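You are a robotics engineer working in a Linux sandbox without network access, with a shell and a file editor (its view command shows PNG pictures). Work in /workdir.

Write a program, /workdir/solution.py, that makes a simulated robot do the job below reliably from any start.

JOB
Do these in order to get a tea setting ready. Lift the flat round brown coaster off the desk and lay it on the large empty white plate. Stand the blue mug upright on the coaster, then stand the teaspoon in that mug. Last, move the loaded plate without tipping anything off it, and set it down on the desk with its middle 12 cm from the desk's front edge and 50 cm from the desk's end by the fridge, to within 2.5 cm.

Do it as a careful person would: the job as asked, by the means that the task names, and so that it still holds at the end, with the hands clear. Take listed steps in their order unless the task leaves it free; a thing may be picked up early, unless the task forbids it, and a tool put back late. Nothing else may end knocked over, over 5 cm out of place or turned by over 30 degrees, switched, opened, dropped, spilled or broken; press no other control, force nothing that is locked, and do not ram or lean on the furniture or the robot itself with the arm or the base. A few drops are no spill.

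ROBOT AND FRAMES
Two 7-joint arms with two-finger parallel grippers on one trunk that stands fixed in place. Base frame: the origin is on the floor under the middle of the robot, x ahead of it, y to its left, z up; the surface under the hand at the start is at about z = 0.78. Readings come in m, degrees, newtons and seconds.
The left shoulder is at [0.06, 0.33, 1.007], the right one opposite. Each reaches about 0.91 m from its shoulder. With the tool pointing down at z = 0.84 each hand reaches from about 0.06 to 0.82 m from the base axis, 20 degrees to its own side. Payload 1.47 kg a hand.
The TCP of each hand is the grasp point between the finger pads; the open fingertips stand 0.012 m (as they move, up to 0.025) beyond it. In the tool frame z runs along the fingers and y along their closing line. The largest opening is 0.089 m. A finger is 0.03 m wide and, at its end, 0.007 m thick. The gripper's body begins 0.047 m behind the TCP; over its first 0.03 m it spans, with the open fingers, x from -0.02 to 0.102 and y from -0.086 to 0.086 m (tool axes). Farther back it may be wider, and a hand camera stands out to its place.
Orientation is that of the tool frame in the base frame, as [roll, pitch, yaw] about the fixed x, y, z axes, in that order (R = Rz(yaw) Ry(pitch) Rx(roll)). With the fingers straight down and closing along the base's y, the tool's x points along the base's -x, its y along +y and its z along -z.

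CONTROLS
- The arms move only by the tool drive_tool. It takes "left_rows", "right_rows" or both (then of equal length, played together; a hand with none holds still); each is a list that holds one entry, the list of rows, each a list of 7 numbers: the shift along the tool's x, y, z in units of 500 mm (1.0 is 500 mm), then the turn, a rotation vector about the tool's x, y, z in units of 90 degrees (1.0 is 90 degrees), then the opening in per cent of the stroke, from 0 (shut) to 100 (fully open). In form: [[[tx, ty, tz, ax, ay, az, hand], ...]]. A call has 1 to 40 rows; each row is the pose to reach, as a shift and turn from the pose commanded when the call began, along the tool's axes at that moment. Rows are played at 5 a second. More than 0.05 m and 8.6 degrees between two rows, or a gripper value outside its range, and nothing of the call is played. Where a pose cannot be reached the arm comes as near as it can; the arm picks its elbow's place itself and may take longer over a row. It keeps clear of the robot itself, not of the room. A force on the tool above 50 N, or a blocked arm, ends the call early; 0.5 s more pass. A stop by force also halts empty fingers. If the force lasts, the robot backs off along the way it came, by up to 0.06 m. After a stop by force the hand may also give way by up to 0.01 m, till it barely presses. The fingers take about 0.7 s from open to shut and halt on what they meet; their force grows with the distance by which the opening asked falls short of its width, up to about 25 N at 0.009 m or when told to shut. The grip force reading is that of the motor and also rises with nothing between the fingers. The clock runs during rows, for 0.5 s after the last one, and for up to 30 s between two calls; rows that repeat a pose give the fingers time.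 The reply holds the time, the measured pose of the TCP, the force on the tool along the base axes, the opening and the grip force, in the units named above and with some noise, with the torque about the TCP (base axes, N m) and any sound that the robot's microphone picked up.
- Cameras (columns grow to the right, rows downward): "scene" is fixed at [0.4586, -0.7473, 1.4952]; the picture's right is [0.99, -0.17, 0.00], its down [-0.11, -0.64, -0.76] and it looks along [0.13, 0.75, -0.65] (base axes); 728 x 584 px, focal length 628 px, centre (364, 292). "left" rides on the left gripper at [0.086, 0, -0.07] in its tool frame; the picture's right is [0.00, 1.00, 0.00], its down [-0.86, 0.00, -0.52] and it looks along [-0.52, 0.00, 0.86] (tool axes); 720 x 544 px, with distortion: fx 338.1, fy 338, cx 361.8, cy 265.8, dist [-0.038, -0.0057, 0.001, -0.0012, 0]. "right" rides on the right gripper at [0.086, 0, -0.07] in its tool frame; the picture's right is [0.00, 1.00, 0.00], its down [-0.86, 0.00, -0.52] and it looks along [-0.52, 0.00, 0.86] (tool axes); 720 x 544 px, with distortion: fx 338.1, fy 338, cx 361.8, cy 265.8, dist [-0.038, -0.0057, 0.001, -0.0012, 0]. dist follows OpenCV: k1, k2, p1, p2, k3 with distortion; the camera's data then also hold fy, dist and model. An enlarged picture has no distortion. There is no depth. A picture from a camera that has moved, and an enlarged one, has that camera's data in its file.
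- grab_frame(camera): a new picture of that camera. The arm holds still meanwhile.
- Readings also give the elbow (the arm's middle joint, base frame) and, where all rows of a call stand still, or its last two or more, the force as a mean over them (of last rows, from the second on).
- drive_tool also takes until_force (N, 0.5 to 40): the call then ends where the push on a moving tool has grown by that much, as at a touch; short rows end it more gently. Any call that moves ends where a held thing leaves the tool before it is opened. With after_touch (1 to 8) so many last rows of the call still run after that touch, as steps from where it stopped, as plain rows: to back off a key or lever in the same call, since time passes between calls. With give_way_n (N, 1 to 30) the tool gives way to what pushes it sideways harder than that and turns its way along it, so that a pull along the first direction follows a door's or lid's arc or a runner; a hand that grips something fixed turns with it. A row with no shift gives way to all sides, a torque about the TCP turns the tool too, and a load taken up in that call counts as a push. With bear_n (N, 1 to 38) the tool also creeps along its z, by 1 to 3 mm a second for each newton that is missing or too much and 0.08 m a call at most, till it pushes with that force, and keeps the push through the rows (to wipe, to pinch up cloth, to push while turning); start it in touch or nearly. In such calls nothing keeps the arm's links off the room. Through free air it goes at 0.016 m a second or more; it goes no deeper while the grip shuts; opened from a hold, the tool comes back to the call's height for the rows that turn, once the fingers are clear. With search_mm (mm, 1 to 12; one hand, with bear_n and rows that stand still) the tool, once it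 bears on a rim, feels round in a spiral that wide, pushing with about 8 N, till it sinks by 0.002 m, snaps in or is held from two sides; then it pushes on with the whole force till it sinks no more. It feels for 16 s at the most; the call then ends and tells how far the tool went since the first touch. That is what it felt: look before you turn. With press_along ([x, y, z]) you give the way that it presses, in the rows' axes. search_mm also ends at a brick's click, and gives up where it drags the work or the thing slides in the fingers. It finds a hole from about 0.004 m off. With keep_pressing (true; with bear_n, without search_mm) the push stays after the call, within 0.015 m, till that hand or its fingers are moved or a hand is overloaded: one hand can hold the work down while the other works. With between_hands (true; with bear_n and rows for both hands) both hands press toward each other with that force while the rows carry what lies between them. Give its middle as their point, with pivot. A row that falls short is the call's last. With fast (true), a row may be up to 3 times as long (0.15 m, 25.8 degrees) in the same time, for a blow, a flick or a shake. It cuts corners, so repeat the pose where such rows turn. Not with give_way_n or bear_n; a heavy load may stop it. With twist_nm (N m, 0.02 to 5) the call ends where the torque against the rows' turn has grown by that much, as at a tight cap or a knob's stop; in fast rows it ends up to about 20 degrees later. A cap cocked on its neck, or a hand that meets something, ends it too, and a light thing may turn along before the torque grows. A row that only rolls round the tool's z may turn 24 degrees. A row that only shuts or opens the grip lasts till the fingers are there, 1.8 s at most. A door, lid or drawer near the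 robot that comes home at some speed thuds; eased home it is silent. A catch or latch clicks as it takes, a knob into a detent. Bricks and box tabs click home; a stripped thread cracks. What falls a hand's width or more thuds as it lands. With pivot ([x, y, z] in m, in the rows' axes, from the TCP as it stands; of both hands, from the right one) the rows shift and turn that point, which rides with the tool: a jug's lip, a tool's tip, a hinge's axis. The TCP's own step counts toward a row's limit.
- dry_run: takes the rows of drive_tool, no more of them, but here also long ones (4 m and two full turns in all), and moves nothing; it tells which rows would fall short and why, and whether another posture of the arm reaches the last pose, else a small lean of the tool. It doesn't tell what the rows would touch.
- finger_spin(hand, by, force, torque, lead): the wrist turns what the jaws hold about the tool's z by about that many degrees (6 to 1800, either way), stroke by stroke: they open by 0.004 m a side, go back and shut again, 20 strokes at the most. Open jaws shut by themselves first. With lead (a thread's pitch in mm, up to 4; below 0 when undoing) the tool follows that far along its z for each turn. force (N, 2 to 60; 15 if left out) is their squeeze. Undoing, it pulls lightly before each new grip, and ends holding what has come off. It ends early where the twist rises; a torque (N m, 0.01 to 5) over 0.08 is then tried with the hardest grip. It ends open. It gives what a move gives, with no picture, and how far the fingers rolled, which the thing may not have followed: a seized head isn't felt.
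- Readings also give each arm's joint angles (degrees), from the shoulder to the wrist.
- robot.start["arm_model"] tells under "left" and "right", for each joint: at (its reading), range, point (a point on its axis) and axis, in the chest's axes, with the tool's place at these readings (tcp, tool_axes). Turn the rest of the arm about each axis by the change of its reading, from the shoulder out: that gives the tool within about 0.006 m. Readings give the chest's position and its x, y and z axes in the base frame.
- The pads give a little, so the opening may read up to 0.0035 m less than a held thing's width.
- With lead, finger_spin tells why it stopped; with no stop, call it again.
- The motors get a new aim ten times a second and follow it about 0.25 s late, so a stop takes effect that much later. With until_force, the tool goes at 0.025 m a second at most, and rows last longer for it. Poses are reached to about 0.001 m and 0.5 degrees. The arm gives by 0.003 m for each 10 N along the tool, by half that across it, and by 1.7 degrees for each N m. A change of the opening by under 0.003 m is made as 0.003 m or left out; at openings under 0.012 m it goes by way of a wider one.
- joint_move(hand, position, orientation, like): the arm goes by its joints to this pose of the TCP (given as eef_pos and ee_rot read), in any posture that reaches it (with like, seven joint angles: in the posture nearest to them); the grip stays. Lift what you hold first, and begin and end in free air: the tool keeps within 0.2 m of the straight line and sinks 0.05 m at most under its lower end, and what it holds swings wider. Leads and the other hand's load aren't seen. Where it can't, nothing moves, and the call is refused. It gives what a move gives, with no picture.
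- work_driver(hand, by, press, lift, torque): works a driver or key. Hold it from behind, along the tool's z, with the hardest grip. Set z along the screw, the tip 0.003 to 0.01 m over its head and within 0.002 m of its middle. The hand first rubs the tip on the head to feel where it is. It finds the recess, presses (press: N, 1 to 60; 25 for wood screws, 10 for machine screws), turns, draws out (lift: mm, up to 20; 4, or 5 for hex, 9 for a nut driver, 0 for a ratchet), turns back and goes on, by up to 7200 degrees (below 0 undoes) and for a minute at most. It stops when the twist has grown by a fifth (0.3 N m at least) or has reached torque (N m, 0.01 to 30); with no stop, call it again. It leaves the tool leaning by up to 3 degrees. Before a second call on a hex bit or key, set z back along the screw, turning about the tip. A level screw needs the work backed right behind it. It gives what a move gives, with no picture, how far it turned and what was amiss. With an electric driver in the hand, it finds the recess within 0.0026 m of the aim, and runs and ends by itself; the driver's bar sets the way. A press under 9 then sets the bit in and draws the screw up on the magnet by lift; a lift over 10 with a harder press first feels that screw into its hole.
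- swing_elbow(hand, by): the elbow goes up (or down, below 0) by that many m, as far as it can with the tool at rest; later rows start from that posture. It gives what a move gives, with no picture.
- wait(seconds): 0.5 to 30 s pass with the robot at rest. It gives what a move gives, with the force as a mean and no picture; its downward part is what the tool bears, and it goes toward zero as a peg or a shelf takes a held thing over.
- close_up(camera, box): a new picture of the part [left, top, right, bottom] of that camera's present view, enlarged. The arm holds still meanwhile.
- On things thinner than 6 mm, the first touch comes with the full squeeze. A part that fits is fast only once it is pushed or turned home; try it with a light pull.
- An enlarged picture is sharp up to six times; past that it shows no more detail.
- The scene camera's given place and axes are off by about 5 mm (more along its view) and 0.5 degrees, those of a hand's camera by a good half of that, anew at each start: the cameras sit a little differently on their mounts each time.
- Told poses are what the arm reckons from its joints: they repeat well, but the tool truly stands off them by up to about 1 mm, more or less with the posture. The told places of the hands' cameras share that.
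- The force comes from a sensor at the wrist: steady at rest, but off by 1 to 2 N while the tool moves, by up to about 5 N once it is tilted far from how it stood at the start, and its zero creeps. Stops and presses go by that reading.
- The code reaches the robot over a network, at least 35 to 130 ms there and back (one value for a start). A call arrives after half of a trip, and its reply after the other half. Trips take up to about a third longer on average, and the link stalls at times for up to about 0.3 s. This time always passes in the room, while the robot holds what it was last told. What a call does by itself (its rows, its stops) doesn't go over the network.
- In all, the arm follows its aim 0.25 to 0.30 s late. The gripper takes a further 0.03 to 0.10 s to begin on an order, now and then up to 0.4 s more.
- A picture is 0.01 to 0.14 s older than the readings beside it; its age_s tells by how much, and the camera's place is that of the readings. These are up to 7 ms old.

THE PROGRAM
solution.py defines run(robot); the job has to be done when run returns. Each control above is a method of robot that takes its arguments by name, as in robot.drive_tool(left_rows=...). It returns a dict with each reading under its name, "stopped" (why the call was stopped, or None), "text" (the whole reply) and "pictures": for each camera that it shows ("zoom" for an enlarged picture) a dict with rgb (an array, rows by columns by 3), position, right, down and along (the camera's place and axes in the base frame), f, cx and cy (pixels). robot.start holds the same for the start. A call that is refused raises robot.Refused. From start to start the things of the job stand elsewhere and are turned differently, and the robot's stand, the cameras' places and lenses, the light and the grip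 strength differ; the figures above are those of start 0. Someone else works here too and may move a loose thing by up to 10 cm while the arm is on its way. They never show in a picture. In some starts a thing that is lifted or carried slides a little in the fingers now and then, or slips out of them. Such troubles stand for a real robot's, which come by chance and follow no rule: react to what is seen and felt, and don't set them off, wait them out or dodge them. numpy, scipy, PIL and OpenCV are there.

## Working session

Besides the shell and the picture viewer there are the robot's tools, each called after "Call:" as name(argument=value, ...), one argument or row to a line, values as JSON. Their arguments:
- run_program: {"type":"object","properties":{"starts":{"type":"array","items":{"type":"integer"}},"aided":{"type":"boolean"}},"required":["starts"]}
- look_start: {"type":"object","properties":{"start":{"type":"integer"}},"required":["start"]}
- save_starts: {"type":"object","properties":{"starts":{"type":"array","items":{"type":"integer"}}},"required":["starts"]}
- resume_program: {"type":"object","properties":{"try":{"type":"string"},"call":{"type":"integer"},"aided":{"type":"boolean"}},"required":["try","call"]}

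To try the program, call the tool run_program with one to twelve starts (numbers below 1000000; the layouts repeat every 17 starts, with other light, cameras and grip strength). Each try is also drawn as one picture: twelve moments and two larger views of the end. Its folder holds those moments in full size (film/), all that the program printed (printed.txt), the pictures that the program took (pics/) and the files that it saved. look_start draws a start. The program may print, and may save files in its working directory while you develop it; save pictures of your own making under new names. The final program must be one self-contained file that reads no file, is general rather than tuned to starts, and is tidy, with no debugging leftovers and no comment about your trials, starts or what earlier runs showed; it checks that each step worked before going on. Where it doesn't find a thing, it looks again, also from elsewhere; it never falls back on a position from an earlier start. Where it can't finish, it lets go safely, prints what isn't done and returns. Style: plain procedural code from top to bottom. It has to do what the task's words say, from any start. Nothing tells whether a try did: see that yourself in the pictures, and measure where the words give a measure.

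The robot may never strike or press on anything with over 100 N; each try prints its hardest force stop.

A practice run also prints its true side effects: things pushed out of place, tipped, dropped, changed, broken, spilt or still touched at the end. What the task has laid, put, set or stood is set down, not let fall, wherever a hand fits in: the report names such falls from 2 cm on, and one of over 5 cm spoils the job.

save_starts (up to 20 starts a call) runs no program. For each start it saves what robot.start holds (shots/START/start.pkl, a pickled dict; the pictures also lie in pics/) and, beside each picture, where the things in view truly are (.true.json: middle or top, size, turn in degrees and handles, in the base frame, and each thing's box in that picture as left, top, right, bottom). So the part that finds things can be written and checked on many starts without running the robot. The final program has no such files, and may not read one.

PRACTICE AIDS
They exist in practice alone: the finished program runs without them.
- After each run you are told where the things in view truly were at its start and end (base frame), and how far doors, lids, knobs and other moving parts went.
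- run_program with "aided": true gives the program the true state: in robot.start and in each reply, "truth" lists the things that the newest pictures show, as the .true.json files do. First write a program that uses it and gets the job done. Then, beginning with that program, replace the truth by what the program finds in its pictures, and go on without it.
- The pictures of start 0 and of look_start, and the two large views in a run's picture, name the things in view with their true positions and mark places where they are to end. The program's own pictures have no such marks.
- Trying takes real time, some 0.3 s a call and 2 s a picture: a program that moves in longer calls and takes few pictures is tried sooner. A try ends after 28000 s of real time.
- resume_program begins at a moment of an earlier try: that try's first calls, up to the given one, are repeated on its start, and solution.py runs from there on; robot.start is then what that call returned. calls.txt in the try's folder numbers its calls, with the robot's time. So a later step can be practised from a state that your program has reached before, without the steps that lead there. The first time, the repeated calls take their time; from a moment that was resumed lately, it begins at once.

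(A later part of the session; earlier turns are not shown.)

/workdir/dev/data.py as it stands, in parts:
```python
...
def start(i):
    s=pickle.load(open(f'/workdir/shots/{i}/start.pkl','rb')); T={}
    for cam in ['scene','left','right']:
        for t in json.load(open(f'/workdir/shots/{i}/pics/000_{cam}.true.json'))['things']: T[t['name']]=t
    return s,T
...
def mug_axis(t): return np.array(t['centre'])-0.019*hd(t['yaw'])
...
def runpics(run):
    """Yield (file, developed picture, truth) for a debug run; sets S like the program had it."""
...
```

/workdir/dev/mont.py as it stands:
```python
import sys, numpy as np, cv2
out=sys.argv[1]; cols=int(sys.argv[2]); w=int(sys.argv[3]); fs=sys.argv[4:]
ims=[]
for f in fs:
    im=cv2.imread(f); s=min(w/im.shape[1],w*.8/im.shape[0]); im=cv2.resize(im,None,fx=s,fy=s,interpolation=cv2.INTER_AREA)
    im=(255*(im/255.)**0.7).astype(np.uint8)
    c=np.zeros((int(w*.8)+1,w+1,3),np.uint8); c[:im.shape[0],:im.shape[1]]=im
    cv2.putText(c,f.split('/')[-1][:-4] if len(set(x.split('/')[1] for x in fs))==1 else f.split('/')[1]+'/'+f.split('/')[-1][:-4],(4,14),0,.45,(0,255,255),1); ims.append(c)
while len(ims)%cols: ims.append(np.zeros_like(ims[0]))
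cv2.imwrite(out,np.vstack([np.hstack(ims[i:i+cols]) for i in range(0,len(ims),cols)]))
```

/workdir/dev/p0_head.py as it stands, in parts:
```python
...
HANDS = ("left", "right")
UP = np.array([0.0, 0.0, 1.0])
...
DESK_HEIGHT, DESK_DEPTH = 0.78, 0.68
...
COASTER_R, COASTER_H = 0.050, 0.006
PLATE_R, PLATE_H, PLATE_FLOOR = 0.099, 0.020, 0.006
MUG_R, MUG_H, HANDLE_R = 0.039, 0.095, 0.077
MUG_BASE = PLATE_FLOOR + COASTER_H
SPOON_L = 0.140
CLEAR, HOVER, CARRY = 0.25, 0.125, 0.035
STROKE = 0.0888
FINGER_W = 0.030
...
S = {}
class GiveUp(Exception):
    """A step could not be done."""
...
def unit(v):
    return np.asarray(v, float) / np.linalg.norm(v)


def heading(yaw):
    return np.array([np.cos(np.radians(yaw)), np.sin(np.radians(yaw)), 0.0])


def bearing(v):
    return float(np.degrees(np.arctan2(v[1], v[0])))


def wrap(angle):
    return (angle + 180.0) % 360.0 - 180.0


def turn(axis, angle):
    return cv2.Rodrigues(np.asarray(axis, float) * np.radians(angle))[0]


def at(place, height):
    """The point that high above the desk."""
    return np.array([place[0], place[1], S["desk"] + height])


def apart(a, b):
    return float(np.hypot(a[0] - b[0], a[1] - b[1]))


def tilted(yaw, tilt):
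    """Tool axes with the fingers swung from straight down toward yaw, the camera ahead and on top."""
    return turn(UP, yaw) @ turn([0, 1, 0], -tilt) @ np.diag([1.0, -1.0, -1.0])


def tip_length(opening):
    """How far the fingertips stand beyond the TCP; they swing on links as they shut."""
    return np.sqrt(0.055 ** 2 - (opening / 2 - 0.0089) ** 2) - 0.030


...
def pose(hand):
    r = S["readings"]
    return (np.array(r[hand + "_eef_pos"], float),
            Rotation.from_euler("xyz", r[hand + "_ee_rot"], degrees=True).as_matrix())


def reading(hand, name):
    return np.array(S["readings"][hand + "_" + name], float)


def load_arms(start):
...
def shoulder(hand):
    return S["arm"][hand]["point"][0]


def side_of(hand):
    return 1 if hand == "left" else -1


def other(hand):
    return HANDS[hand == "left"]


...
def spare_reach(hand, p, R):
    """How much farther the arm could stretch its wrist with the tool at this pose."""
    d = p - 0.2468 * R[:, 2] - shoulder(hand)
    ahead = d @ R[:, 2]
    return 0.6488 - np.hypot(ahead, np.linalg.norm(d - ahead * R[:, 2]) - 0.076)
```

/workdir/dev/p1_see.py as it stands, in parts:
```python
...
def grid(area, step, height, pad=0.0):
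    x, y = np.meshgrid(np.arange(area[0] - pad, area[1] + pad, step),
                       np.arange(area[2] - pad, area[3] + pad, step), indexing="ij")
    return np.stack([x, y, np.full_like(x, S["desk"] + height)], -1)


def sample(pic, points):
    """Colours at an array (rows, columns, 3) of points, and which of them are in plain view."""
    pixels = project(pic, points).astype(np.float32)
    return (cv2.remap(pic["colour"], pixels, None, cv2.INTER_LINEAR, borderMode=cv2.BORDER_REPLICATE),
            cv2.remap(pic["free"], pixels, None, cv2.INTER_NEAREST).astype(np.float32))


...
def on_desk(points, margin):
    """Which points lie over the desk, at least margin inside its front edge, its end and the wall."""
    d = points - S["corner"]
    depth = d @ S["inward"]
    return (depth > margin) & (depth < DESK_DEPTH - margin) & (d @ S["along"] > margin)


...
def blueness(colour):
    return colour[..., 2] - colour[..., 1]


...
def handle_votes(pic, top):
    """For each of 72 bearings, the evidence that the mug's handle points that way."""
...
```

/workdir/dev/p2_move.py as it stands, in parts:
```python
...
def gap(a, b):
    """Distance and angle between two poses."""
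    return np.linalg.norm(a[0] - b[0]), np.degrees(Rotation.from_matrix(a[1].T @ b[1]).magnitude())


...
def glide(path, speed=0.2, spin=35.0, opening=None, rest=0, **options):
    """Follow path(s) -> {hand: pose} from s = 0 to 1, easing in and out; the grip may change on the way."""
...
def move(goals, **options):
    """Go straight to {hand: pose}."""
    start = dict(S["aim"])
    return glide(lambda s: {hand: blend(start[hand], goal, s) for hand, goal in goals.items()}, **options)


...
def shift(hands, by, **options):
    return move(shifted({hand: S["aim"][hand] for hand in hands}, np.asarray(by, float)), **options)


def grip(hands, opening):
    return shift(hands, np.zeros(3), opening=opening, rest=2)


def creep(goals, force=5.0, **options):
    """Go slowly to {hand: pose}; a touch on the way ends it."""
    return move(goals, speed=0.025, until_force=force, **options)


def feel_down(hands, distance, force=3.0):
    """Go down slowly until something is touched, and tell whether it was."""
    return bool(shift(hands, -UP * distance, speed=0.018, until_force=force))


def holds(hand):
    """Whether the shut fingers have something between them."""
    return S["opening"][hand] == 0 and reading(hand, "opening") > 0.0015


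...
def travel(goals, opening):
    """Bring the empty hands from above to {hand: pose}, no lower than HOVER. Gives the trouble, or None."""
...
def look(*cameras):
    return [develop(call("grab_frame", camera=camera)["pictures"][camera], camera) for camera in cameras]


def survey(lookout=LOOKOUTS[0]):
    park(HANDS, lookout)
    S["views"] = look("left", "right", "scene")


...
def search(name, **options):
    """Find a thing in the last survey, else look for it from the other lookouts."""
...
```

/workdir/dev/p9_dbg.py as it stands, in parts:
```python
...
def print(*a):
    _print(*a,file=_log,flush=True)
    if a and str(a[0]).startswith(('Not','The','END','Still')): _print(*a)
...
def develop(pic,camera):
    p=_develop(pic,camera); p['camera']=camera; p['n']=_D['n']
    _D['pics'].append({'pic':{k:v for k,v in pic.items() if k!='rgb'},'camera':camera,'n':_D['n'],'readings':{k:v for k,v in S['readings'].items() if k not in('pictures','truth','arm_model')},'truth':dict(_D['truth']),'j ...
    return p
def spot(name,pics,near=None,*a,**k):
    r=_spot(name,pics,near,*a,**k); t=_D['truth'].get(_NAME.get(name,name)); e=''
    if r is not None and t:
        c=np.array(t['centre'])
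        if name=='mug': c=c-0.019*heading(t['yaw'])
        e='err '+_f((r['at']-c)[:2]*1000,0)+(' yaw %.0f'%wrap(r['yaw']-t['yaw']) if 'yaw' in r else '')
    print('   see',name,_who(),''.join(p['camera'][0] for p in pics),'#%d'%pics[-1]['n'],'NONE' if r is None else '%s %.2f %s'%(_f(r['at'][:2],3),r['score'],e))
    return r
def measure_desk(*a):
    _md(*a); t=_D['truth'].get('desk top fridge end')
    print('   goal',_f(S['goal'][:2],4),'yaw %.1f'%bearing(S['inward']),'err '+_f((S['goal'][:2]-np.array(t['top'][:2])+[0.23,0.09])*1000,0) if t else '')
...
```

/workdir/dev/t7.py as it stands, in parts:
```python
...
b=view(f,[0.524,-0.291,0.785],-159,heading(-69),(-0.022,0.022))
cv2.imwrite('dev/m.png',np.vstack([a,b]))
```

```bash
cd /workdir; cat > dev/p3_job.py <<'E'
# ---------------------------------------------------------------- choosing how to take hold

def strain(poses):
    """Cost of poses: 0 with the arms half bent, 1 at full stretch or folded up, and steeply more beyond."""
    cost = 0.0
    for hand, (p, R) in poses.items():
        spare = spare_reach(hand, p, R)
        cost += max(0, 1 - spare / 0.05) ** 2 + 400 * max(0, 0.005 - spare) + max(0, spare - 0.38) / 0.08
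    return cost


def skin(poses, opening):
    """Points all over the hands and wrists, a little outside them."""
    half, tip = opening / 2, tip_length(opening)
    rings = [(tip, 0.015, half + 0.007), (-0.01, 0.016, half + 0.016), (-0.04, 0.016, half + 0.04),
             (-0.07, 0.03, 0.055), (-0.1, 0.05, 0.05), (-0.13, 0.045, 0.045), (-0.17, 0.045, 0.045),
             (-0.21, 0.05, 0.05), (-0.25, 0.05, 0.05)]
    points = [((x + 0.01) * np.cos(a), (y + 0.01) * np.sin(a), z)
              for z, x, y in rings for a in np.radians(np.arange(0, 360, 30))]
    points += [(x, y, z) for x in (0.07, 0.115) for y in (-0.028, 0.028) for z in (-0.04, -0.075, -0.11)]
    return np.vstack([p + np.array(points) @ R.T for p, R in poses.values()])


def crowding(points, posts=()):
    """How many points lie in a post (place, radius, height) or where every view of the survey shows clutter."""
    height = points[:, 2] - S["desk"]
    raised = points + np.outer(np.maximum(0, 0.012 - height), UP)
    views, clear = 0, False
    for pic in S["views"]:
        (colour,), (seen,) = sample(pic, raised[None])
        cloth = (blueness(colour) > 0.25) & (height < 0.06)
        clutter = cloth | (((colour[:, 0] < -0.75) | (colour[:, 1] > 0.4)) & (blueness(colour) < 0.25))
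        views, clear = views + seen, clear | ((seen > 0) & ~clutter)
    inside = on_desk(points, 0.0) & (height < 0.22) & (views >= 2) & ~clear
    for place, radius, top in posts:
        inside |= (np.hypot(*(points - place).T[:2]) < radius) & (height < top)
    return int(inside.sum())


def handle_bearing(top, pics):
    """Which way the handle of the mug with its mouth at top points."""
    base = top[2] - S["desk"] - MUG_H
    mouths = [spot("mug", [pic], top, 0.025, base=base) for pic in pics]
    return 5.0 * np.argmax(sum(handle_votes(pic, mouth["at"]) for pic, mouth in zip(pics, mouths) if mouth))


def mug_posts(top):
    height = top[2] - S["desk"] + 0.005
    return [(top, MUG_R + 0.005, height), (top + 0.058 * heading(handle_bearing(top, S["views"])), 0.022, height)]


# ---------------------------------------------------------------- both hands round a flat thing

def new_hold(place, radius, lean, opening, **more):
    """Both hands leaning away from place, the ends of their lower pads at radius from it and height over the desk.

    Their cameras face yaw; splay moves both round toward the robot, pitch tips the far side up, and left and
    right are what each hand felt the desk's height to be off by.
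    """
    return {"place": at(place, 0), "height": 0.0, "radius": radius, "lean": lean, "opening": opening,
            "yaw": 0.0, "splay": 0.0, "pitch": 0.0, "left": 0.0, "right": 0.0, **more}


def pair(hold, **changes):
    h = {**hold, **changes}
    poses, tip = {}, turn(heading(h["yaw"] + 90), -h["pitch"])
    for hand in HANDS:
        side = side_of(hand)
        facing = h["yaw"] + side * h["splay"]
        R = turn(heading(facing), -side * h["lean"]) @ tilted(facing, 0)
        p = h["radius"] * heading(facing + side * 90) - R @ (0, -side * h["opening"] / 2, tip_length(h["opening"]))
        poses[hand] = (at(h["place"], h["height"] + h[hand]) + tip @ p, tip @ R)
    return poses


def steer(hold, changes, **options):
    """Change a hold smoothly, and note in it how far that went. Gives the trouble, or None."""
    def between(s):
        return {key: hold[key] + s * (value - hold[key]) for key, value in changes.items()}

    trouble = glide(lambda s: pair(hold, **between(s)), **options)
    hold.update(min(map(between, np.linspace(1, 0, 101 if trouble else 1)),
                    key=lambda part: gap(pair(hold, **part)["left"], S["aim"]["left"])[0]))
    return trouble


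def settle_pair(hold, name, base=0.0):
    """Bring both open hands down beside a thing until each feels the desk; False if the thing is not there."""
    if travel(pair(hold, height=HOVER), hold["opening"]):
        return False
    hold["height"] = HOVER
    for height, tolerance in ((0.045, 0.02), (0.016, 0.01)):
        seen = spot(name, look(*HANDS), hold["place"], base=base)
        if seen is None or apart(seen["at"], hold["place"]) > tolerance:
            return False
        if steer(hold, {"place": at(seen["at"], 0), "height": height}, speed=0.025, until_force=6):
            return False
    for hand in HANDS:
        if not feel_down([hand], 0.022):
            return False
        hold[hand] = S["aim"][hand][0][2] - pair(hold, height=0.0)[hand][0][2]
    hold["height"] = 0.0
    seen = spot(name, look(*HANDS), hold["place"], base=base)
    return abs(hold["left"] - hold["right"]) < 0.003 and bool(seen) and apart(seen["at"], hold["place"]) < 0.008


def squeeze(hold):
    """The force with which the hands press toward each other, but for the sensors' zero."""
    return float((reading("left", "ft_force") - reading("right", "ft_force")) @ heading(hold["yaw"] + 90)) / 2


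def weight(hands):
    return -sum(reading(hand, "ft_force")[2] for hand in hands)


# ---------------------------------------------------------------- the coaster

COASTER_LEAN, COASTER_OPENING, COASTER_SQUEEZE = 28.0, 0.025, 6.0


def choose_coaster_hold(place, height, pitches, wish, posts):
    """The hold with which both hands best reach round a coaster at that place."""
    def cost(hold):
        poses = pair(hold)
        return (strain(poses) + crowding(skin(poses, COASTER_OPENING), posts)
                + hold["pitch"] / 12 + abs(hold["yaw"] - wish) / 100)

    return min((new_hold(place, COASTER_R + 0.016, COASTER_LEAN, COASTER_OPENING, height=height, yaw=yaw, pitch=pitch)
                for yaw in range(-60, 61, 5) for pitch in pitches), key=cost)


def carry_coaster(hold, plate, posts):
    """Squeeze the coaster between the lowered hands, lift it and lower it onto the middle of the plate."""
    slack, radius = squeeze(hold), COASTER_R - 0.004
    for _ in range(3):
        steer(hold, {"radius": radius}, speed=0.02, rest=2)
        missing = COASTER_SQUEEZE - (squeeze(hold) - slack)
        if missing < 1.5:
            break
        radius -= min(0.003, missing / 1300)
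    else:
        return
    if steer(hold, {"height": CARRY}, speed=0.04, rest=2):
        return
    for _ in range(4):
        end = choose_coaster_hold(plate, 0.015, (0, 4, 8, 12, 16, 20), hold["yaw"], posts)
        way = [pair(hold, place=hold["place"] + s * (plate - hold["place"]),
                    yaw=hold["yaw"] + s * (end["yaw"] - hold["yaw"])) for s in np.linspace(0.1, 0.9, 9)]
        high = any(crowding(skin(poses, COASTER_OPENING), posts[:2]) for poses in way)
        low = CARRY + COASTER_R * np.sin(np.radians(end["pitch"])) / 2
        for changes in ([{"height": HOVER}] * high + [{key: end[key] for key in ("place", "yaw", "pitch")}]
                        + [{"height": low}] * high):
            if squeeze(hold) - slack < 1.5 or steer(hold, changes, speed=0.1, spin=20, rest=2):
                return
        seen = spot("plate", look(*HANDS), plate, 0.12)
        if seen is None or apart(seen["at"], plate) < 0.004:
            return
        plate = seen["at"]


def part_hands(hold):
    """Lower what the hands may still hold until it rests, then draw them apart."""
    if hold["radius"] < COASTER_R and hold["height"] > 0:
        steer(hold, {"height": -0.002}, speed=0.018, until_force=3)
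    steer(hold, {"radius": hold["radius"] + 0.012, "height": hold["height"] + 0.003}, speed=0.02)


def lay_coaster():
    for _ in range(ATTEMPTS):
        survey()
        plate, coaster = search("plate")["at"], search("coaster")["at"]
        if apart(coaster, plate) < 0.013:
            return
        posts = mug_posts(search("mug")["at"])
        hold = choose_coaster_hold(coaster, 0.0, (0,), 0, posts + [(plate, PLATE_R, PLATE_H)])
        if settle_pair(hold, "coaster"):
            carry_coaster(hold, plate, posts)
            part_hands(hold)
    raise GiveUp("the coaster would not go onto the plate")


# ---------------------------------------------------------------- the mug

MUG_OPENING = 0.036


def mug_hand(top, yaw, tilt, side, short=0.0):
    """Tool pose that pinches the mug's wall at its left (side 1) or right, as deep as its round mouth allows."""
    sin, cos = np.sin(np.radians(tilt)), np.cos(np.radians(tilt))
    chord = 0.041
    sunk = min(0.032, (chord - FINGER_W * cos) / sin if chord * cos > FINGER_W else chord * sin)
    corner = top + side * 0.033 * heading(yaw + 90) + (sunk * sin - chord / 2 - short) * heading(yaw) - UP * sunk * cos
    R = tilted(yaw, tilt)
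    return corner - R @ (-FINGER_W / 2, 0, tip_length(0.01)), R


def choose_mug_hold(top, handle, target, hands=HANDS):
    """The hand, bearing, tilt, side and shortfall that reach both the mug and the target and keep off the handle."""
    def cost(choice):
        hand, yaw, tilt, side, short = choice
        there = bearing(target - shoulder(hand))
        return (strain({hand: mug_hand(top + UP * 0.02, yaw, tilt, side, short)})
                + strain({hand: mug_hand(at(target, MUG_H + CARRY), there, tilt, side)})
                + max(0, 75 - abs(wrap(yaw + side * 90 - handle))) / 8 + tilt / 80 + short * 40
                + abs(wrap(yaw - bearing(top - shoulder(hand)))) / 100 + apart(top, shoulder(hand)))

    return min(((hand, bearing(top - shoulder(hand)) + off, tilt, side, short) for hand in hands
                for off in (-30, -15, 0, 15, 30) for tilt in (20, 35, 50, 60) for side in (1, -1)
                for short in (0.0, 0.009)), key=cost)


def choose_mug_turn(hand, foot, handle, target):
    """The turn on the way that leaves the handle pointing ahead or back, clear of where the plate will be held."""
    R = S["aim"][hand][1]
    straight = wrap(bearing(target - shoulder(hand)) + 90 - bearing(-R[:, 1]) + 180)

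    def cost(angle):
        turned = turn(UP, angle) @ R
        return (strain({hand: (at(target, CARRY) - turned @ foot, turned)}) + abs(angle - straight) / 100
                + 3 * max(0, abs(heading(handle + angle)[1]) - 0.6))

    return min(straight + np.arange(-45, 46, 5), key=cost)


def take_mug(hand, top, handle, target):
    """Pinch the mug's wall and lift it. Gives its foot in the tool frame and its handle's bearing, or None."""
    base = top[2] - S["desk"] - MUG_H
    _, yaw, tilt, side, short = choose_mug_hold(top, handle, target, [hand])
    p, R = mug_hand(top, yaw, max(tilt, 45), 0)
    if travel({hand: (p - 0.11 * heading(yaw) + UP * 0.1, R)}, MUG_OPENING):
        return None
    for height, tolerance in ((0.05, 0.025), (0.033, 0.012), (0.0, 0.006)):
        pics = look(hand)
        seen = spot("mug", pics, top, base=base)
        if seen is None or apart(seen["at"], top) > tolerance:
            return None
        top = seen["at"]
        if height == 0.05:
            handle = handle_bearing(top, pics + S["views"])
            _, yaw, tilt, side, short = choose_mug_hold(top, handle, target, [hand])
        p, R = mug_hand(top, yaw, tilt, side, short)
        empty = weight([hand])
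        if height == 0.05:
            move({hand: (p + UP * height, R)}, speed=0.12, rest=1)
        else:
            creep({hand: (p + UP * height, R)}, 3)
        if gap(pose(hand), (p + UP * height, R))[0] > 0.006:
            return None
    seen = spot("mug", look(hand, other(hand)), top, base=base)
    if seen is None or apart(seen["at"], top) > 0.012:
        return None
    grip([hand], 0)
    trouble = shift([hand], UP * (CARRY - base) - 0.008 * heading(yaw), speed=0.04, rest=3)
    if trouble or not holds(hand) or weight([hand]) - empty < 1.2:
        return None
    return R.T @ (top - UP * MUG_H - short * heading(yaw) - p), handle


def carry_mug(hand, foot, handle, target):
    """Carry the lifted mug low over the desk to over the coaster."""
    R = turn(UP, choose_mug_turn(hand, foot, handle, target)) @ S["aim"][hand][1]
    watched = spot("plate", look(other(hand)), target, 0.12)
    for _ in range(3):
        if move({hand: (at(target, CARRY) - R @ foot, R)}, speed=0.12, spin=25, rest=1):
            return
        pics = look(hand, other(hand))
        held = spot("mug", pics[:1], target, 0.03, base=CARRY)
        if held:
            foot = R.T @ (held["at"] - UP * MUG_H - pose(hand)[0])
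        seen = spot("plate", pics[1:], target, 0.12)
        if watched and seen and apart(seen["at"], watched["at"]) > 0.008:
            target, watched = target + seen["at"] - watched["at"], seen
        if apart(pose(hand)[0] + R @ foot, target) < 0.004:
            return


def let_go(hand, opening):
    """Lower what the hand may still hold until it rests, and open."""
    if holds(hand):
        feel_down([hand], min(0.15, S["aim"][hand][0][2] - at((0, 0), 0.022)[2]), 3.5)
    grip([hand], opening)


def find_standing_mug(plate):
    top = search("mug")["at"]
    if apart(top, plate) < PLATE_R:
        top = (spot("mug", S["views"], top, 0.04, base=MUG_BASE) or {"at": top + UP * MUG_BASE})["at"]
    return top


def stand_mug():
    for _ in range(ATTEMPTS):
        survey()
        plate = search("plate")["at"]
        top = find_standing_mug(plate)
        coaster = spot("coaster", S["views"], plate, 0.02, base=PLATE_FLOOR)
        target = coaster["at"] if coaster and apart(top, plate) > PLATE_R else plate
        if apart(top, target) < 0.013:
            return
        handle = handle_bearing(top, S["views"])
        hand = choose_mug_hold(top, handle, target)[0]
        taken = take_mug(hand, top, handle, target)
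        if taken:
            carry_mug(hand, *taken, target)
        let_go(hand, MUG_OPENING)
    raise GiveUp("the mug would not go onto the coaster")


# ---------------------------------------------------------------- the teaspoon

SPOON_OPENING, SPOON_GRIP, SPOON_TILT = 0.03, 0.045, 75.0
BOWL_TIP = np.array([SPOON_GRIP - SPOON_L, 0, tip_length(0.005) - 0.009])


def spoon_hand(spoon, height):
    """Tool pose with the fingertips that high over the desk on both sides of the handle, the camera over its end."""
    place = spoon["at"] - (SPOON_L / 2 - SPOON_GRIP) * heading(spoon["yaw"])
    return at(place, height + tip_length(SPOON_OPENING)), tilted(spoon["yaw"] + 180, 0)


def bowl_hand(place, height, yaw, tilt):
    """Tool pose with the held teaspoon's tip that high over that place."""
    R = tilted(yaw, tilt)
    return at(place, height) - R @ BOWL_TIP, R


def take_spoon(hand, spoon):
    """Pinch the teaspoon by its handle and lift it, and tell whether it is held."""
    if travel({hand: spoon_hand(spoon, HOVER)}, 0.06):
        return False
    for height, tolerance, opening in ((0.05, 0.025, 0.06), (0.012, 0.01, 0.045)):
        seen = spot("teaspoon", look(hand), spoon["at"], 0.035, yaws=spoon["yaw"] + np.r_[-12:12.1:2, 174:187:4])
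        if seen is None or apart(seen["at"], spoon["at"]) > tolerance or abs(wrap(seen["yaw"] - spoon["yaw"])) > 90:
            return False
        spoon = seen
        if creep({hand: spoon_hand(spoon, height)}, opening=opening):
            return False
    grip([hand], 0.02)
    if not feel_down([hand], 0.02, 2.0):
        return False
    grip([hand], 0)
    return not shift([hand], UP * 0.03, speed=0.04, rest=1) and holds(hand)


def choose_spoon_way(hand, top):
    """The bearing from which to put the teaspoon in, and a free place well inside the desk to turn it upright."""
    straight = bearing(top - shoulder(hand))
    yaw = min(straight - side_of(hand) * np.arange(30, 71, 5),
              key=lambda a: strain({hand: bowl_hand(top, 0.03, a, SPOON_TILT)}) + abs(abs(a - straight) - 50) / 60)
    posts = [(top, PLATE_R + 0.01, PLATE_H + 0.02), (top, HANDLE_R + 0.01, MUG_BASE + MUG_H + 0.02)]
    here = S["aim"][hand][0]

    def cost(place):
        poses = [{hand: bowl_hand(place - 0.06 * heading(yaw), 0.03, yaw, tilt)} for tilt in (0, 40, SPOON_TILT)]
        swept = np.array([at(place + r * heading(a), h) for a in range(0, 360, 20) for r, h in ((0.09, 0.02), (0.14, 0.1))]
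                         + [at(here + s * (place - here), 0.02) for s in np.linspace(0, 1, 10)])
        return (sum(strain(p) + crowding(skin(p, 0.005), posts) for p in poses) + crowding(swept, posts)
                + 20 * max(0, 0.16 - (place - S["corner"]) @ S["inward"]) + 2 * apart(place, here) + apart(place, top))

    return yaw, min(grid((0.42, 0.7, -0.5, 0.4), 0.03, 0).reshape(-1, 3), key=cost)


def insert_spoon(hand, top):
    """Turn the lifted teaspoon upright low over the desk and lower it into the mug; tell whether it got there."""
    yaw, place = choose_spoon_way(hand, top)
    p, R = S["aim"][hand]
    facing = bearing(R[:, 0])
    unwound = bearing(p - shoulder(hand)) - reading(hand, "joint angles")[6]
    facing = unwound + wrap(facing - unwound)
    rim, middle = MUG_BASE + MUG_H, (p + R @ BOWL_TIP + 0.06 * heading(facing))

    def rolled(s):
        now = facing + s * (yaw - facing)
        return {hand: bowl_hand(place - 0.06 * heading(now), 0.035, now, 0)}

    bowl = place - 0.06 * heading(yaw)
    if (move(rolled(0), speed=0.12) or glide(rolled, speed=0.12, spin=35)
            or glide(lambda s: {hand: bowl_hand(bowl, 0.035, yaw, s * SPOON_TILT)}, speed=0.12, spin=25)):
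        return False
    beside = top + 0.15 * unit(at(bowl, 0) - at(top, 0))
    if move({hand: bowl_hand(beside, rim + 0.025, yaw, SPOON_TILT)}, speed=0.12, rest=1):
        return False
    seen = spot("mug", look(hand, other(hand)), top, 0.12, base=MUG_BASE)
    if seen is None or not holds(hand):
        return False
    top = seen["at"]
    aim = top - 0.012 * heading(yaw)
    if move({hand: bowl_hand(aim, rim + 0.025, yaw, SPOON_TILT)}, speed=0.1):
        return False
    touched = creep({hand: bowl_hand(aim, MUG_BASE - 0.01, yaw, SPOON_TILT)}, 2.5)
    p, R = pose(hand)
    look(hand, other(hand))
    return bool(touched) and holds(hand) and (p + R @ BOWL_TIP)[2] - S["desk"] < MUG_BASE + 0.03


def spoon_in_mug(hand, top):
    R = tilted(bearing(top - shoulder(hand)), 31)
    travel({hand: (at(top, CLEAR) - 0.038 * heading(bearing(top - shoulder(hand))), R)}, STROKE)
    look(hand)
    return True


def stand_spoon():
    for _ in range(ATTEMPTS):
        survey()
        top, spoon = search("mug", base=MUG_BASE)["at"], search("teaspoon")
        hand = min(HANDS, key=lambda h: apart(spoon["at"], shoulder(h)))
        if take_spoon(hand, spoon) and insert_spoon(hand, top):
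            grip([hand], 0.025)
            shift([hand], UP * 0.02 - 0.07 * S["aim"][hand][1][:, 2], speed=0.06)
            if spoon_in_mug(hand, top):
                return
        else:
            let_go(hand, SPOON_OPENING)
    raise GiveUp("the teaspoon would not go into the mug")


# ---------------------------------------------------------------- the loaded plate

PLATE_LEAN, PLATE_OPENING, PLATE_GRIP_R, PLATE_LIFT = 55.0, 0.027, 0.085, 0.02


def choose_plate_hold(plate, posts):
    def cost(hold):
        outer, inner = pair(hold), pair(hold, radius=PLATE_GRIP_R)
        points = np.vstack([skin(outer, PLATE_OPENING), skin(inner, PLATE_OPENING)])
        return strain(outer) + crowding(points, posts) / 3 + hold["splay"] / 20 + abs(hold["yaw"]) / 80

    return min((new_hold(plate, PLATE_R + 0.016, PLATE_LEAN, PLATE_OPENING, height=0.006, yaw=yaw, splay=splay)
                for yaw in range(-40, 41, 5) for splay in range(0, 31, 5)), key=cost)


def carry_plate(hold):
    """Slide the lowered hands onto the rim, pinch it, and carry the plate just over the desk to its goal."""
    steer(hold, {"height": 0.001}, speed=0.02, rest=2)
    empty = weight(HANDS)
    steer(hold, {"radius": PLATE_GRIP_R}, speed=0.02)
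    for opening in (0.018, 0.009):
        steer(hold, {"opening": opening}, opening=opening, speed=0.02)
    grip(HANDS, 0)
    look("left", "right")
    if not all(map(holds, HANDS)) or steer(hold, {"height": PLATE_LIFT}, speed=0.025, rest=3):
        return
    look("left", "scene")
    if all(map(holds, HANDS)) and weight(HANDS) - empty > 2.5:
        steer(hold, {"place": S["goal"], "yaw": 0.0}, speed=0.08, spin=15, rest=2)
        look("left", "scene")


def set_plate_down(hold):
    if hold["height"] > 0.002:
        steer(hold, {"height": 0.001}, speed=0.018, until_force=10, rest=1)
    for opening in (0.009, 0.018, PLATE_OPENING):
        steer(hold, {"opening": opening}, opening=opening, speed=0.02)
    steer(hold, {"radius": PLATE_R + 0.02}, speed=0.03)


def move_plate():
    for _ in range(ATTEMPTS):
        survey()
        plate = search("plate")["at"]
        if apart(plate, S["goal"]) < 0.012:
            return
        hold = choose_plate_hold(plate, mug_posts(find_standing_mug(plate))[1:])
        if settle_pair(hold, "plate"):
            carry_plate(hold)
            set_plate_down(hold)
    raise GiveUp("the plate would not go to its place")


def run(robot):
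    S.clear()
    S.update({"robot": robot, "readings": robot.start, "desk": DESK_HEIGHT, "desk colour": {}})
    S["aim"] = {hand: pose(hand) for hand in HANDS}
    S["opening"] = {hand: STROKE for hand in HANDS}
    load_arms(robot.start)
    for camera, pic in robot.start["pictures"].items():
        develop(pic, camera)
    try:
        measure_desk()
        lay_coaster()
        stand_mug()
        stand_spoon()
        move_plate()
        print("The tea setting is ready.")
    except GiveUp as reason:
        print("Not done:", reason)
E
sed -i 's/^STROKE = 0.0888/ATTEMPTS = 8\nSTROKE = 0.0888/' dev/p0_head.py
cat > dev/t10.py <<'E'
for f in('p0_head','p1_see','p2_move','p3_job','data'): exec(open(f'dev/{f}.py').read())
import time
for k in range(17):
    run=f'012_start{k}' if k<9 else f'013_start{k}'
    R=list(runpics(run)); S['views']=[r[2]() for r in R[-3:]]; T=R[-1][3]
    t0=time.time()
    c=np.array(T['coaster']['centre']); pl=np.array(T['side plate']['centre']); m=at(mug_axis(T['mug']),MUG_H)
    posts=mug_posts(m); hb=handle_bearing(m,S['views'])
    h=choose_coaster_hold(c,0,(0,),0,posts+[(pl,PLATE_R,PLATE_H)]); e=choose_coaster_hold(pl,0.015,(0,4,8,12,16,20),h['yaw'],posts)
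    ph=choose_plate_hold(pl,[])
    d=lambda h,o,ps:'y%d s%d p%d st%.1f cr%d'%(h['yaw'],h['splay'],h['pitch'],strain(pair(h)),crowding(skin(pair(h),o),ps))
    mh=choose_mug_hold(m,hb,pl)
    sp={'at':np.array(T['teaspoon']['centre']),'yaw':T['teaspoon']['yaw']}
    S['aim']={'right':spoon_hand(sp,0.03)}
    y,place=choose_spoon_way('right',at(pl,0.107))
    print(k,'handle err %.0f'%wrap(hb-T['mug']['yaw']),'| C',d(h,.025,posts),'| lay',d(e,.025,posts),'| plate',d(ph,.027,[]),'| mug',mh[0][0],np.round(mh[1:],3),'| spoon cr',crowding(skin({'right':spoon_hand(sp,0)},0.03)),'%.0f'%y,place[:2].round(2),'%.1fs'%(time.time()-t0))
E
python3 dev/t10.py
```

```text
0 handle err 0 | C y0 s0 p0 st0.0 cr0 | lay y0 s0 p0 st0.0 cr0 | plate y0 s0 p0 st0.0 cr0 | mug l [ 2.972 60.     1.     0.   ] | spoon cr 0 80 [ 0.54 -0.26] 0.8s
1 handle err 1 | C y-20 s0 p0 st0.0 cr0 | lay y-20 s0 p0 st0.0 cr0 | plate y0 s0 p0 st0.0 cr0 | mug l [-21.013  20.      1.      0.   ] | spoon cr 0 90 [ 0.51 -0.23] 0.9s
2 handle err 1 | C y5 s0 p0 st0.0 cr0 | lay y5 s0 p0 st0.0 cr0 | plate y0 s0 p0 st0.0 cr0 | mug l [-1.316 50.    -1.     0.   ] | spoon cr 0 88 [ 0.54 -0.32] 0.9s
3 handle err -2 | C y0 s0 p0 st0.0 cr0 | lay y0 s0 p0 st0.0 cr0 | plate y0 s0 p0 st0.0 cr0 | mug l [-12.825  20.      1.      0.   ] | spoon cr 0 75 [ 0.6 -0.5] 0.9s
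4 handle err -1 | C y-10 s0 p0 st0.0 cr0 | lay y-5 s0 p0 st0.0 cr0 | plate y0 s0 p0 st0.0 cr0 | mug l [-9.776 20.     1.     0.   ] | spoon cr 0 83 [ 0.51 -0.41] 0.8s
5 handle err -2 | C y0 s0 p0 st0.0 cr0 | lay y0 s0 p0 st0.0 cr0 | plate y-5 s0 p0 st0.0 cr0 | mug l [-9.821 20.     1.     0.   ] | spoon cr 3 76 [ 0.51 -0.32] 0.8s
6 handle err 3 | C y0 s0 p0 st0.0 cr0 | lay y0 s0 p0 st0.0 cr0 | plate y-10 s0 p0 st0.0 cr0 | mug l [-9.501 20.    -1.     0.   ] | spoon cr 0 79 [ 0.6  -0.26] 0.8s
7 handle err 0 | C y-5 s0 p0 st0.0 cr0 | lay y0 s0 p16 st0.2 cr0 | plate y-20 s30 p0 st0.0 cr0 | mug l [-26.266  60.     -1.      0.   ] | spoon cr 0 73 [ 0.57 -0.26] 0.8s
8 handle err -3 | C y0 s0 p0 st0.0 cr0 | lay y0 s0 p0 st0.0 cr0 | plate y0 s0 p0 st0.0 cr0 | mug l [-4.208 60.     1.     0.   ] | spoon cr 0 78 [ 0.51 -0.29] 0.8s
9 handle err 2 | C y-25 s0 p0 st0.1 cr0 | lay y-25 s0 p0 st0.0 cr0 | plate y-5 s0 p0 st0.0 cr0 | mug l [-16.635  20.     -1.      0.   ] | spoon cr 0 81 [ 0.51 -0.29] 0.8s
10 handle err 2 | C y-30 s0 p0 st0.0 cr0 | lay y-30 s0 p0 st0.0 cr0 | plate y0 s0 p0 st0.0 cr0 | mug l [-17.366  35.      1.      0.   ] | spoon cr 0 80 [ 0.51 -0.44] 0.8s
11 handle err -2 | C y-50 s0 p0 st0.0 cr0 | lay y-20 s0 p0 st0.0 cr0 | plate y-10 s0 p0 st0.0 cr0 | mug l [ 2.901 20.     1.     0.   ] | spoon cr 0 86 [ 0.57 -0.35] 0.8s
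12 handle err 1 | C y0 s0 p0 st0.0 cr0 | lay y0 s0 p0 st0.4 cr0 | plate y-25 s30 p0 st0.0 cr0 | mug l [-5.534 35.     1.     0.   ] | spoon cr 0 73 [ 0.51 -0.14] 0.8s
13 handle err 0 | C y5 s0 p0 st0.0 cr0 | lay y5 s0 p0 st0.0 cr0 | plate y-5 s5 p0 st0.0 cr2 | mug l [-14.56  20.    -1.     0.  ] | spoon cr 0 74 [ 0.51 -0.47] 0.8s
14 handle err -2 | C y0 s0 p0 st0.0 cr0 | lay y0 s0 p0 st0.0 cr0 | plate y-5 s0 p0 st0.0 cr0 | mug l [-10.394  60.      1.      0.   ] | spoon cr 0 77 [ 0.51 -0.32] 0.8s
15 handle err 1 | C y0 s0 p0 st0.0 cr0 | lay y0 s0 p0 st0.0 cr0 | plate y0 s0 p0 st0.0 cr0 | mug r [22.057 50.    -1.     0.   ] | spoon cr 0 69 [ 0.51 -0.41] 0.8s
16 handle err 0 | C y-50 s0 p0 st0.0 cr0 | lay y-50 s0 p0 st0.0 cr0 | plate y0 s0 p0 st0.0 cr0 | mug l [-24.594  20.     -1.      0.   ] | spoon cr 0 83 [ 0.57 -0.29] 0.8s
```

```bash
cd /workdir; cat > dev/t11.py <<'E'
for f in('p0_head','p1_see','p2_move','p3_job','data'): exec(open(f'dev/{f}.py').read())
ims=[]
for k in (10,11,16,5,13,3):
    run=f'012_start{k}' if k<9 else f'013_start{k}'
    R=list(runpics(run)); S['views']=[r[2]() for r in R[-3:]]; T=R[-1][3]
    G=grid((0.3,1.05,-0.7,0.65),0.01,0); H=np.zeros(G.shape[:2])
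    for h in np.arange(0.005,0.22,0.01):
        P=(G+UP*h).reshape(-1,3)
        src=open('dev/p3_job.py').read().split('def crowding')[1].split('def handle_bearing')[0].replace('return int(inside.sum())','return inside')
        exec('def cr2'+src)
        m=np.concatenate([cr2(P[i:i+20000]) for i in range(0,len(P),20000)]).reshape(H.shape); H[m]=h
    im=cv2.applyColorMap((np.sqrt(H/0.22)*255).astype(np.uint8),cv2.COLORMAP_JET)[::-1,::-1]
    im=cv2.resize(im,None,fx=5,fy=5,interpolation=cv2.INTER_NEAREST); cv2.putText(im,str(k),(5,20),0,.7,(255,255,255),2); ims.append(im)
cv2.imwrite('dev/m.png',np.vstack([np.hstack(ims[i:i+2]) for i in (0,2,4)]))
E
python3 dev/t11.py
```

```text
(no output)
```

View /workdir/dev/m.png

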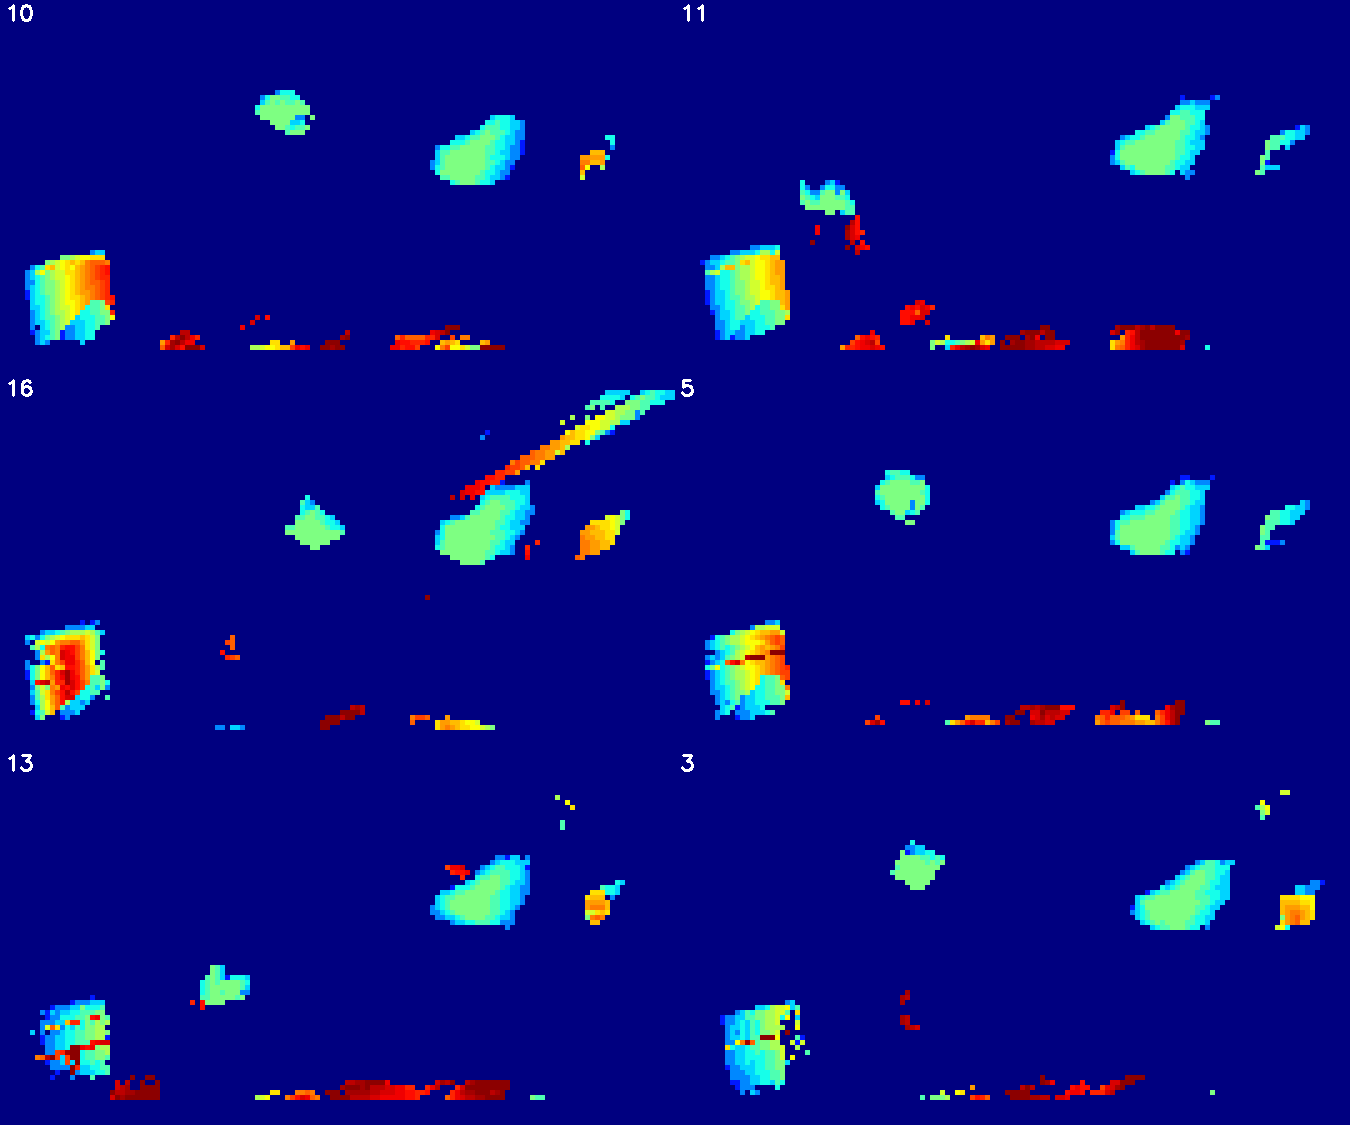

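```bash
cd /workdir; python3 dev/mont.py dev/m.png 3 640 runs/012_start3/pics/008_left.png runs/012_start3/pics/009_right.png runs/012_start3/pics/010_scene.png runs/013_start13/pics/008_left.png runs/013_start13/pics/009_right.png runs/013_start13/pics/010_scene.png
```

```text
(no output)
```

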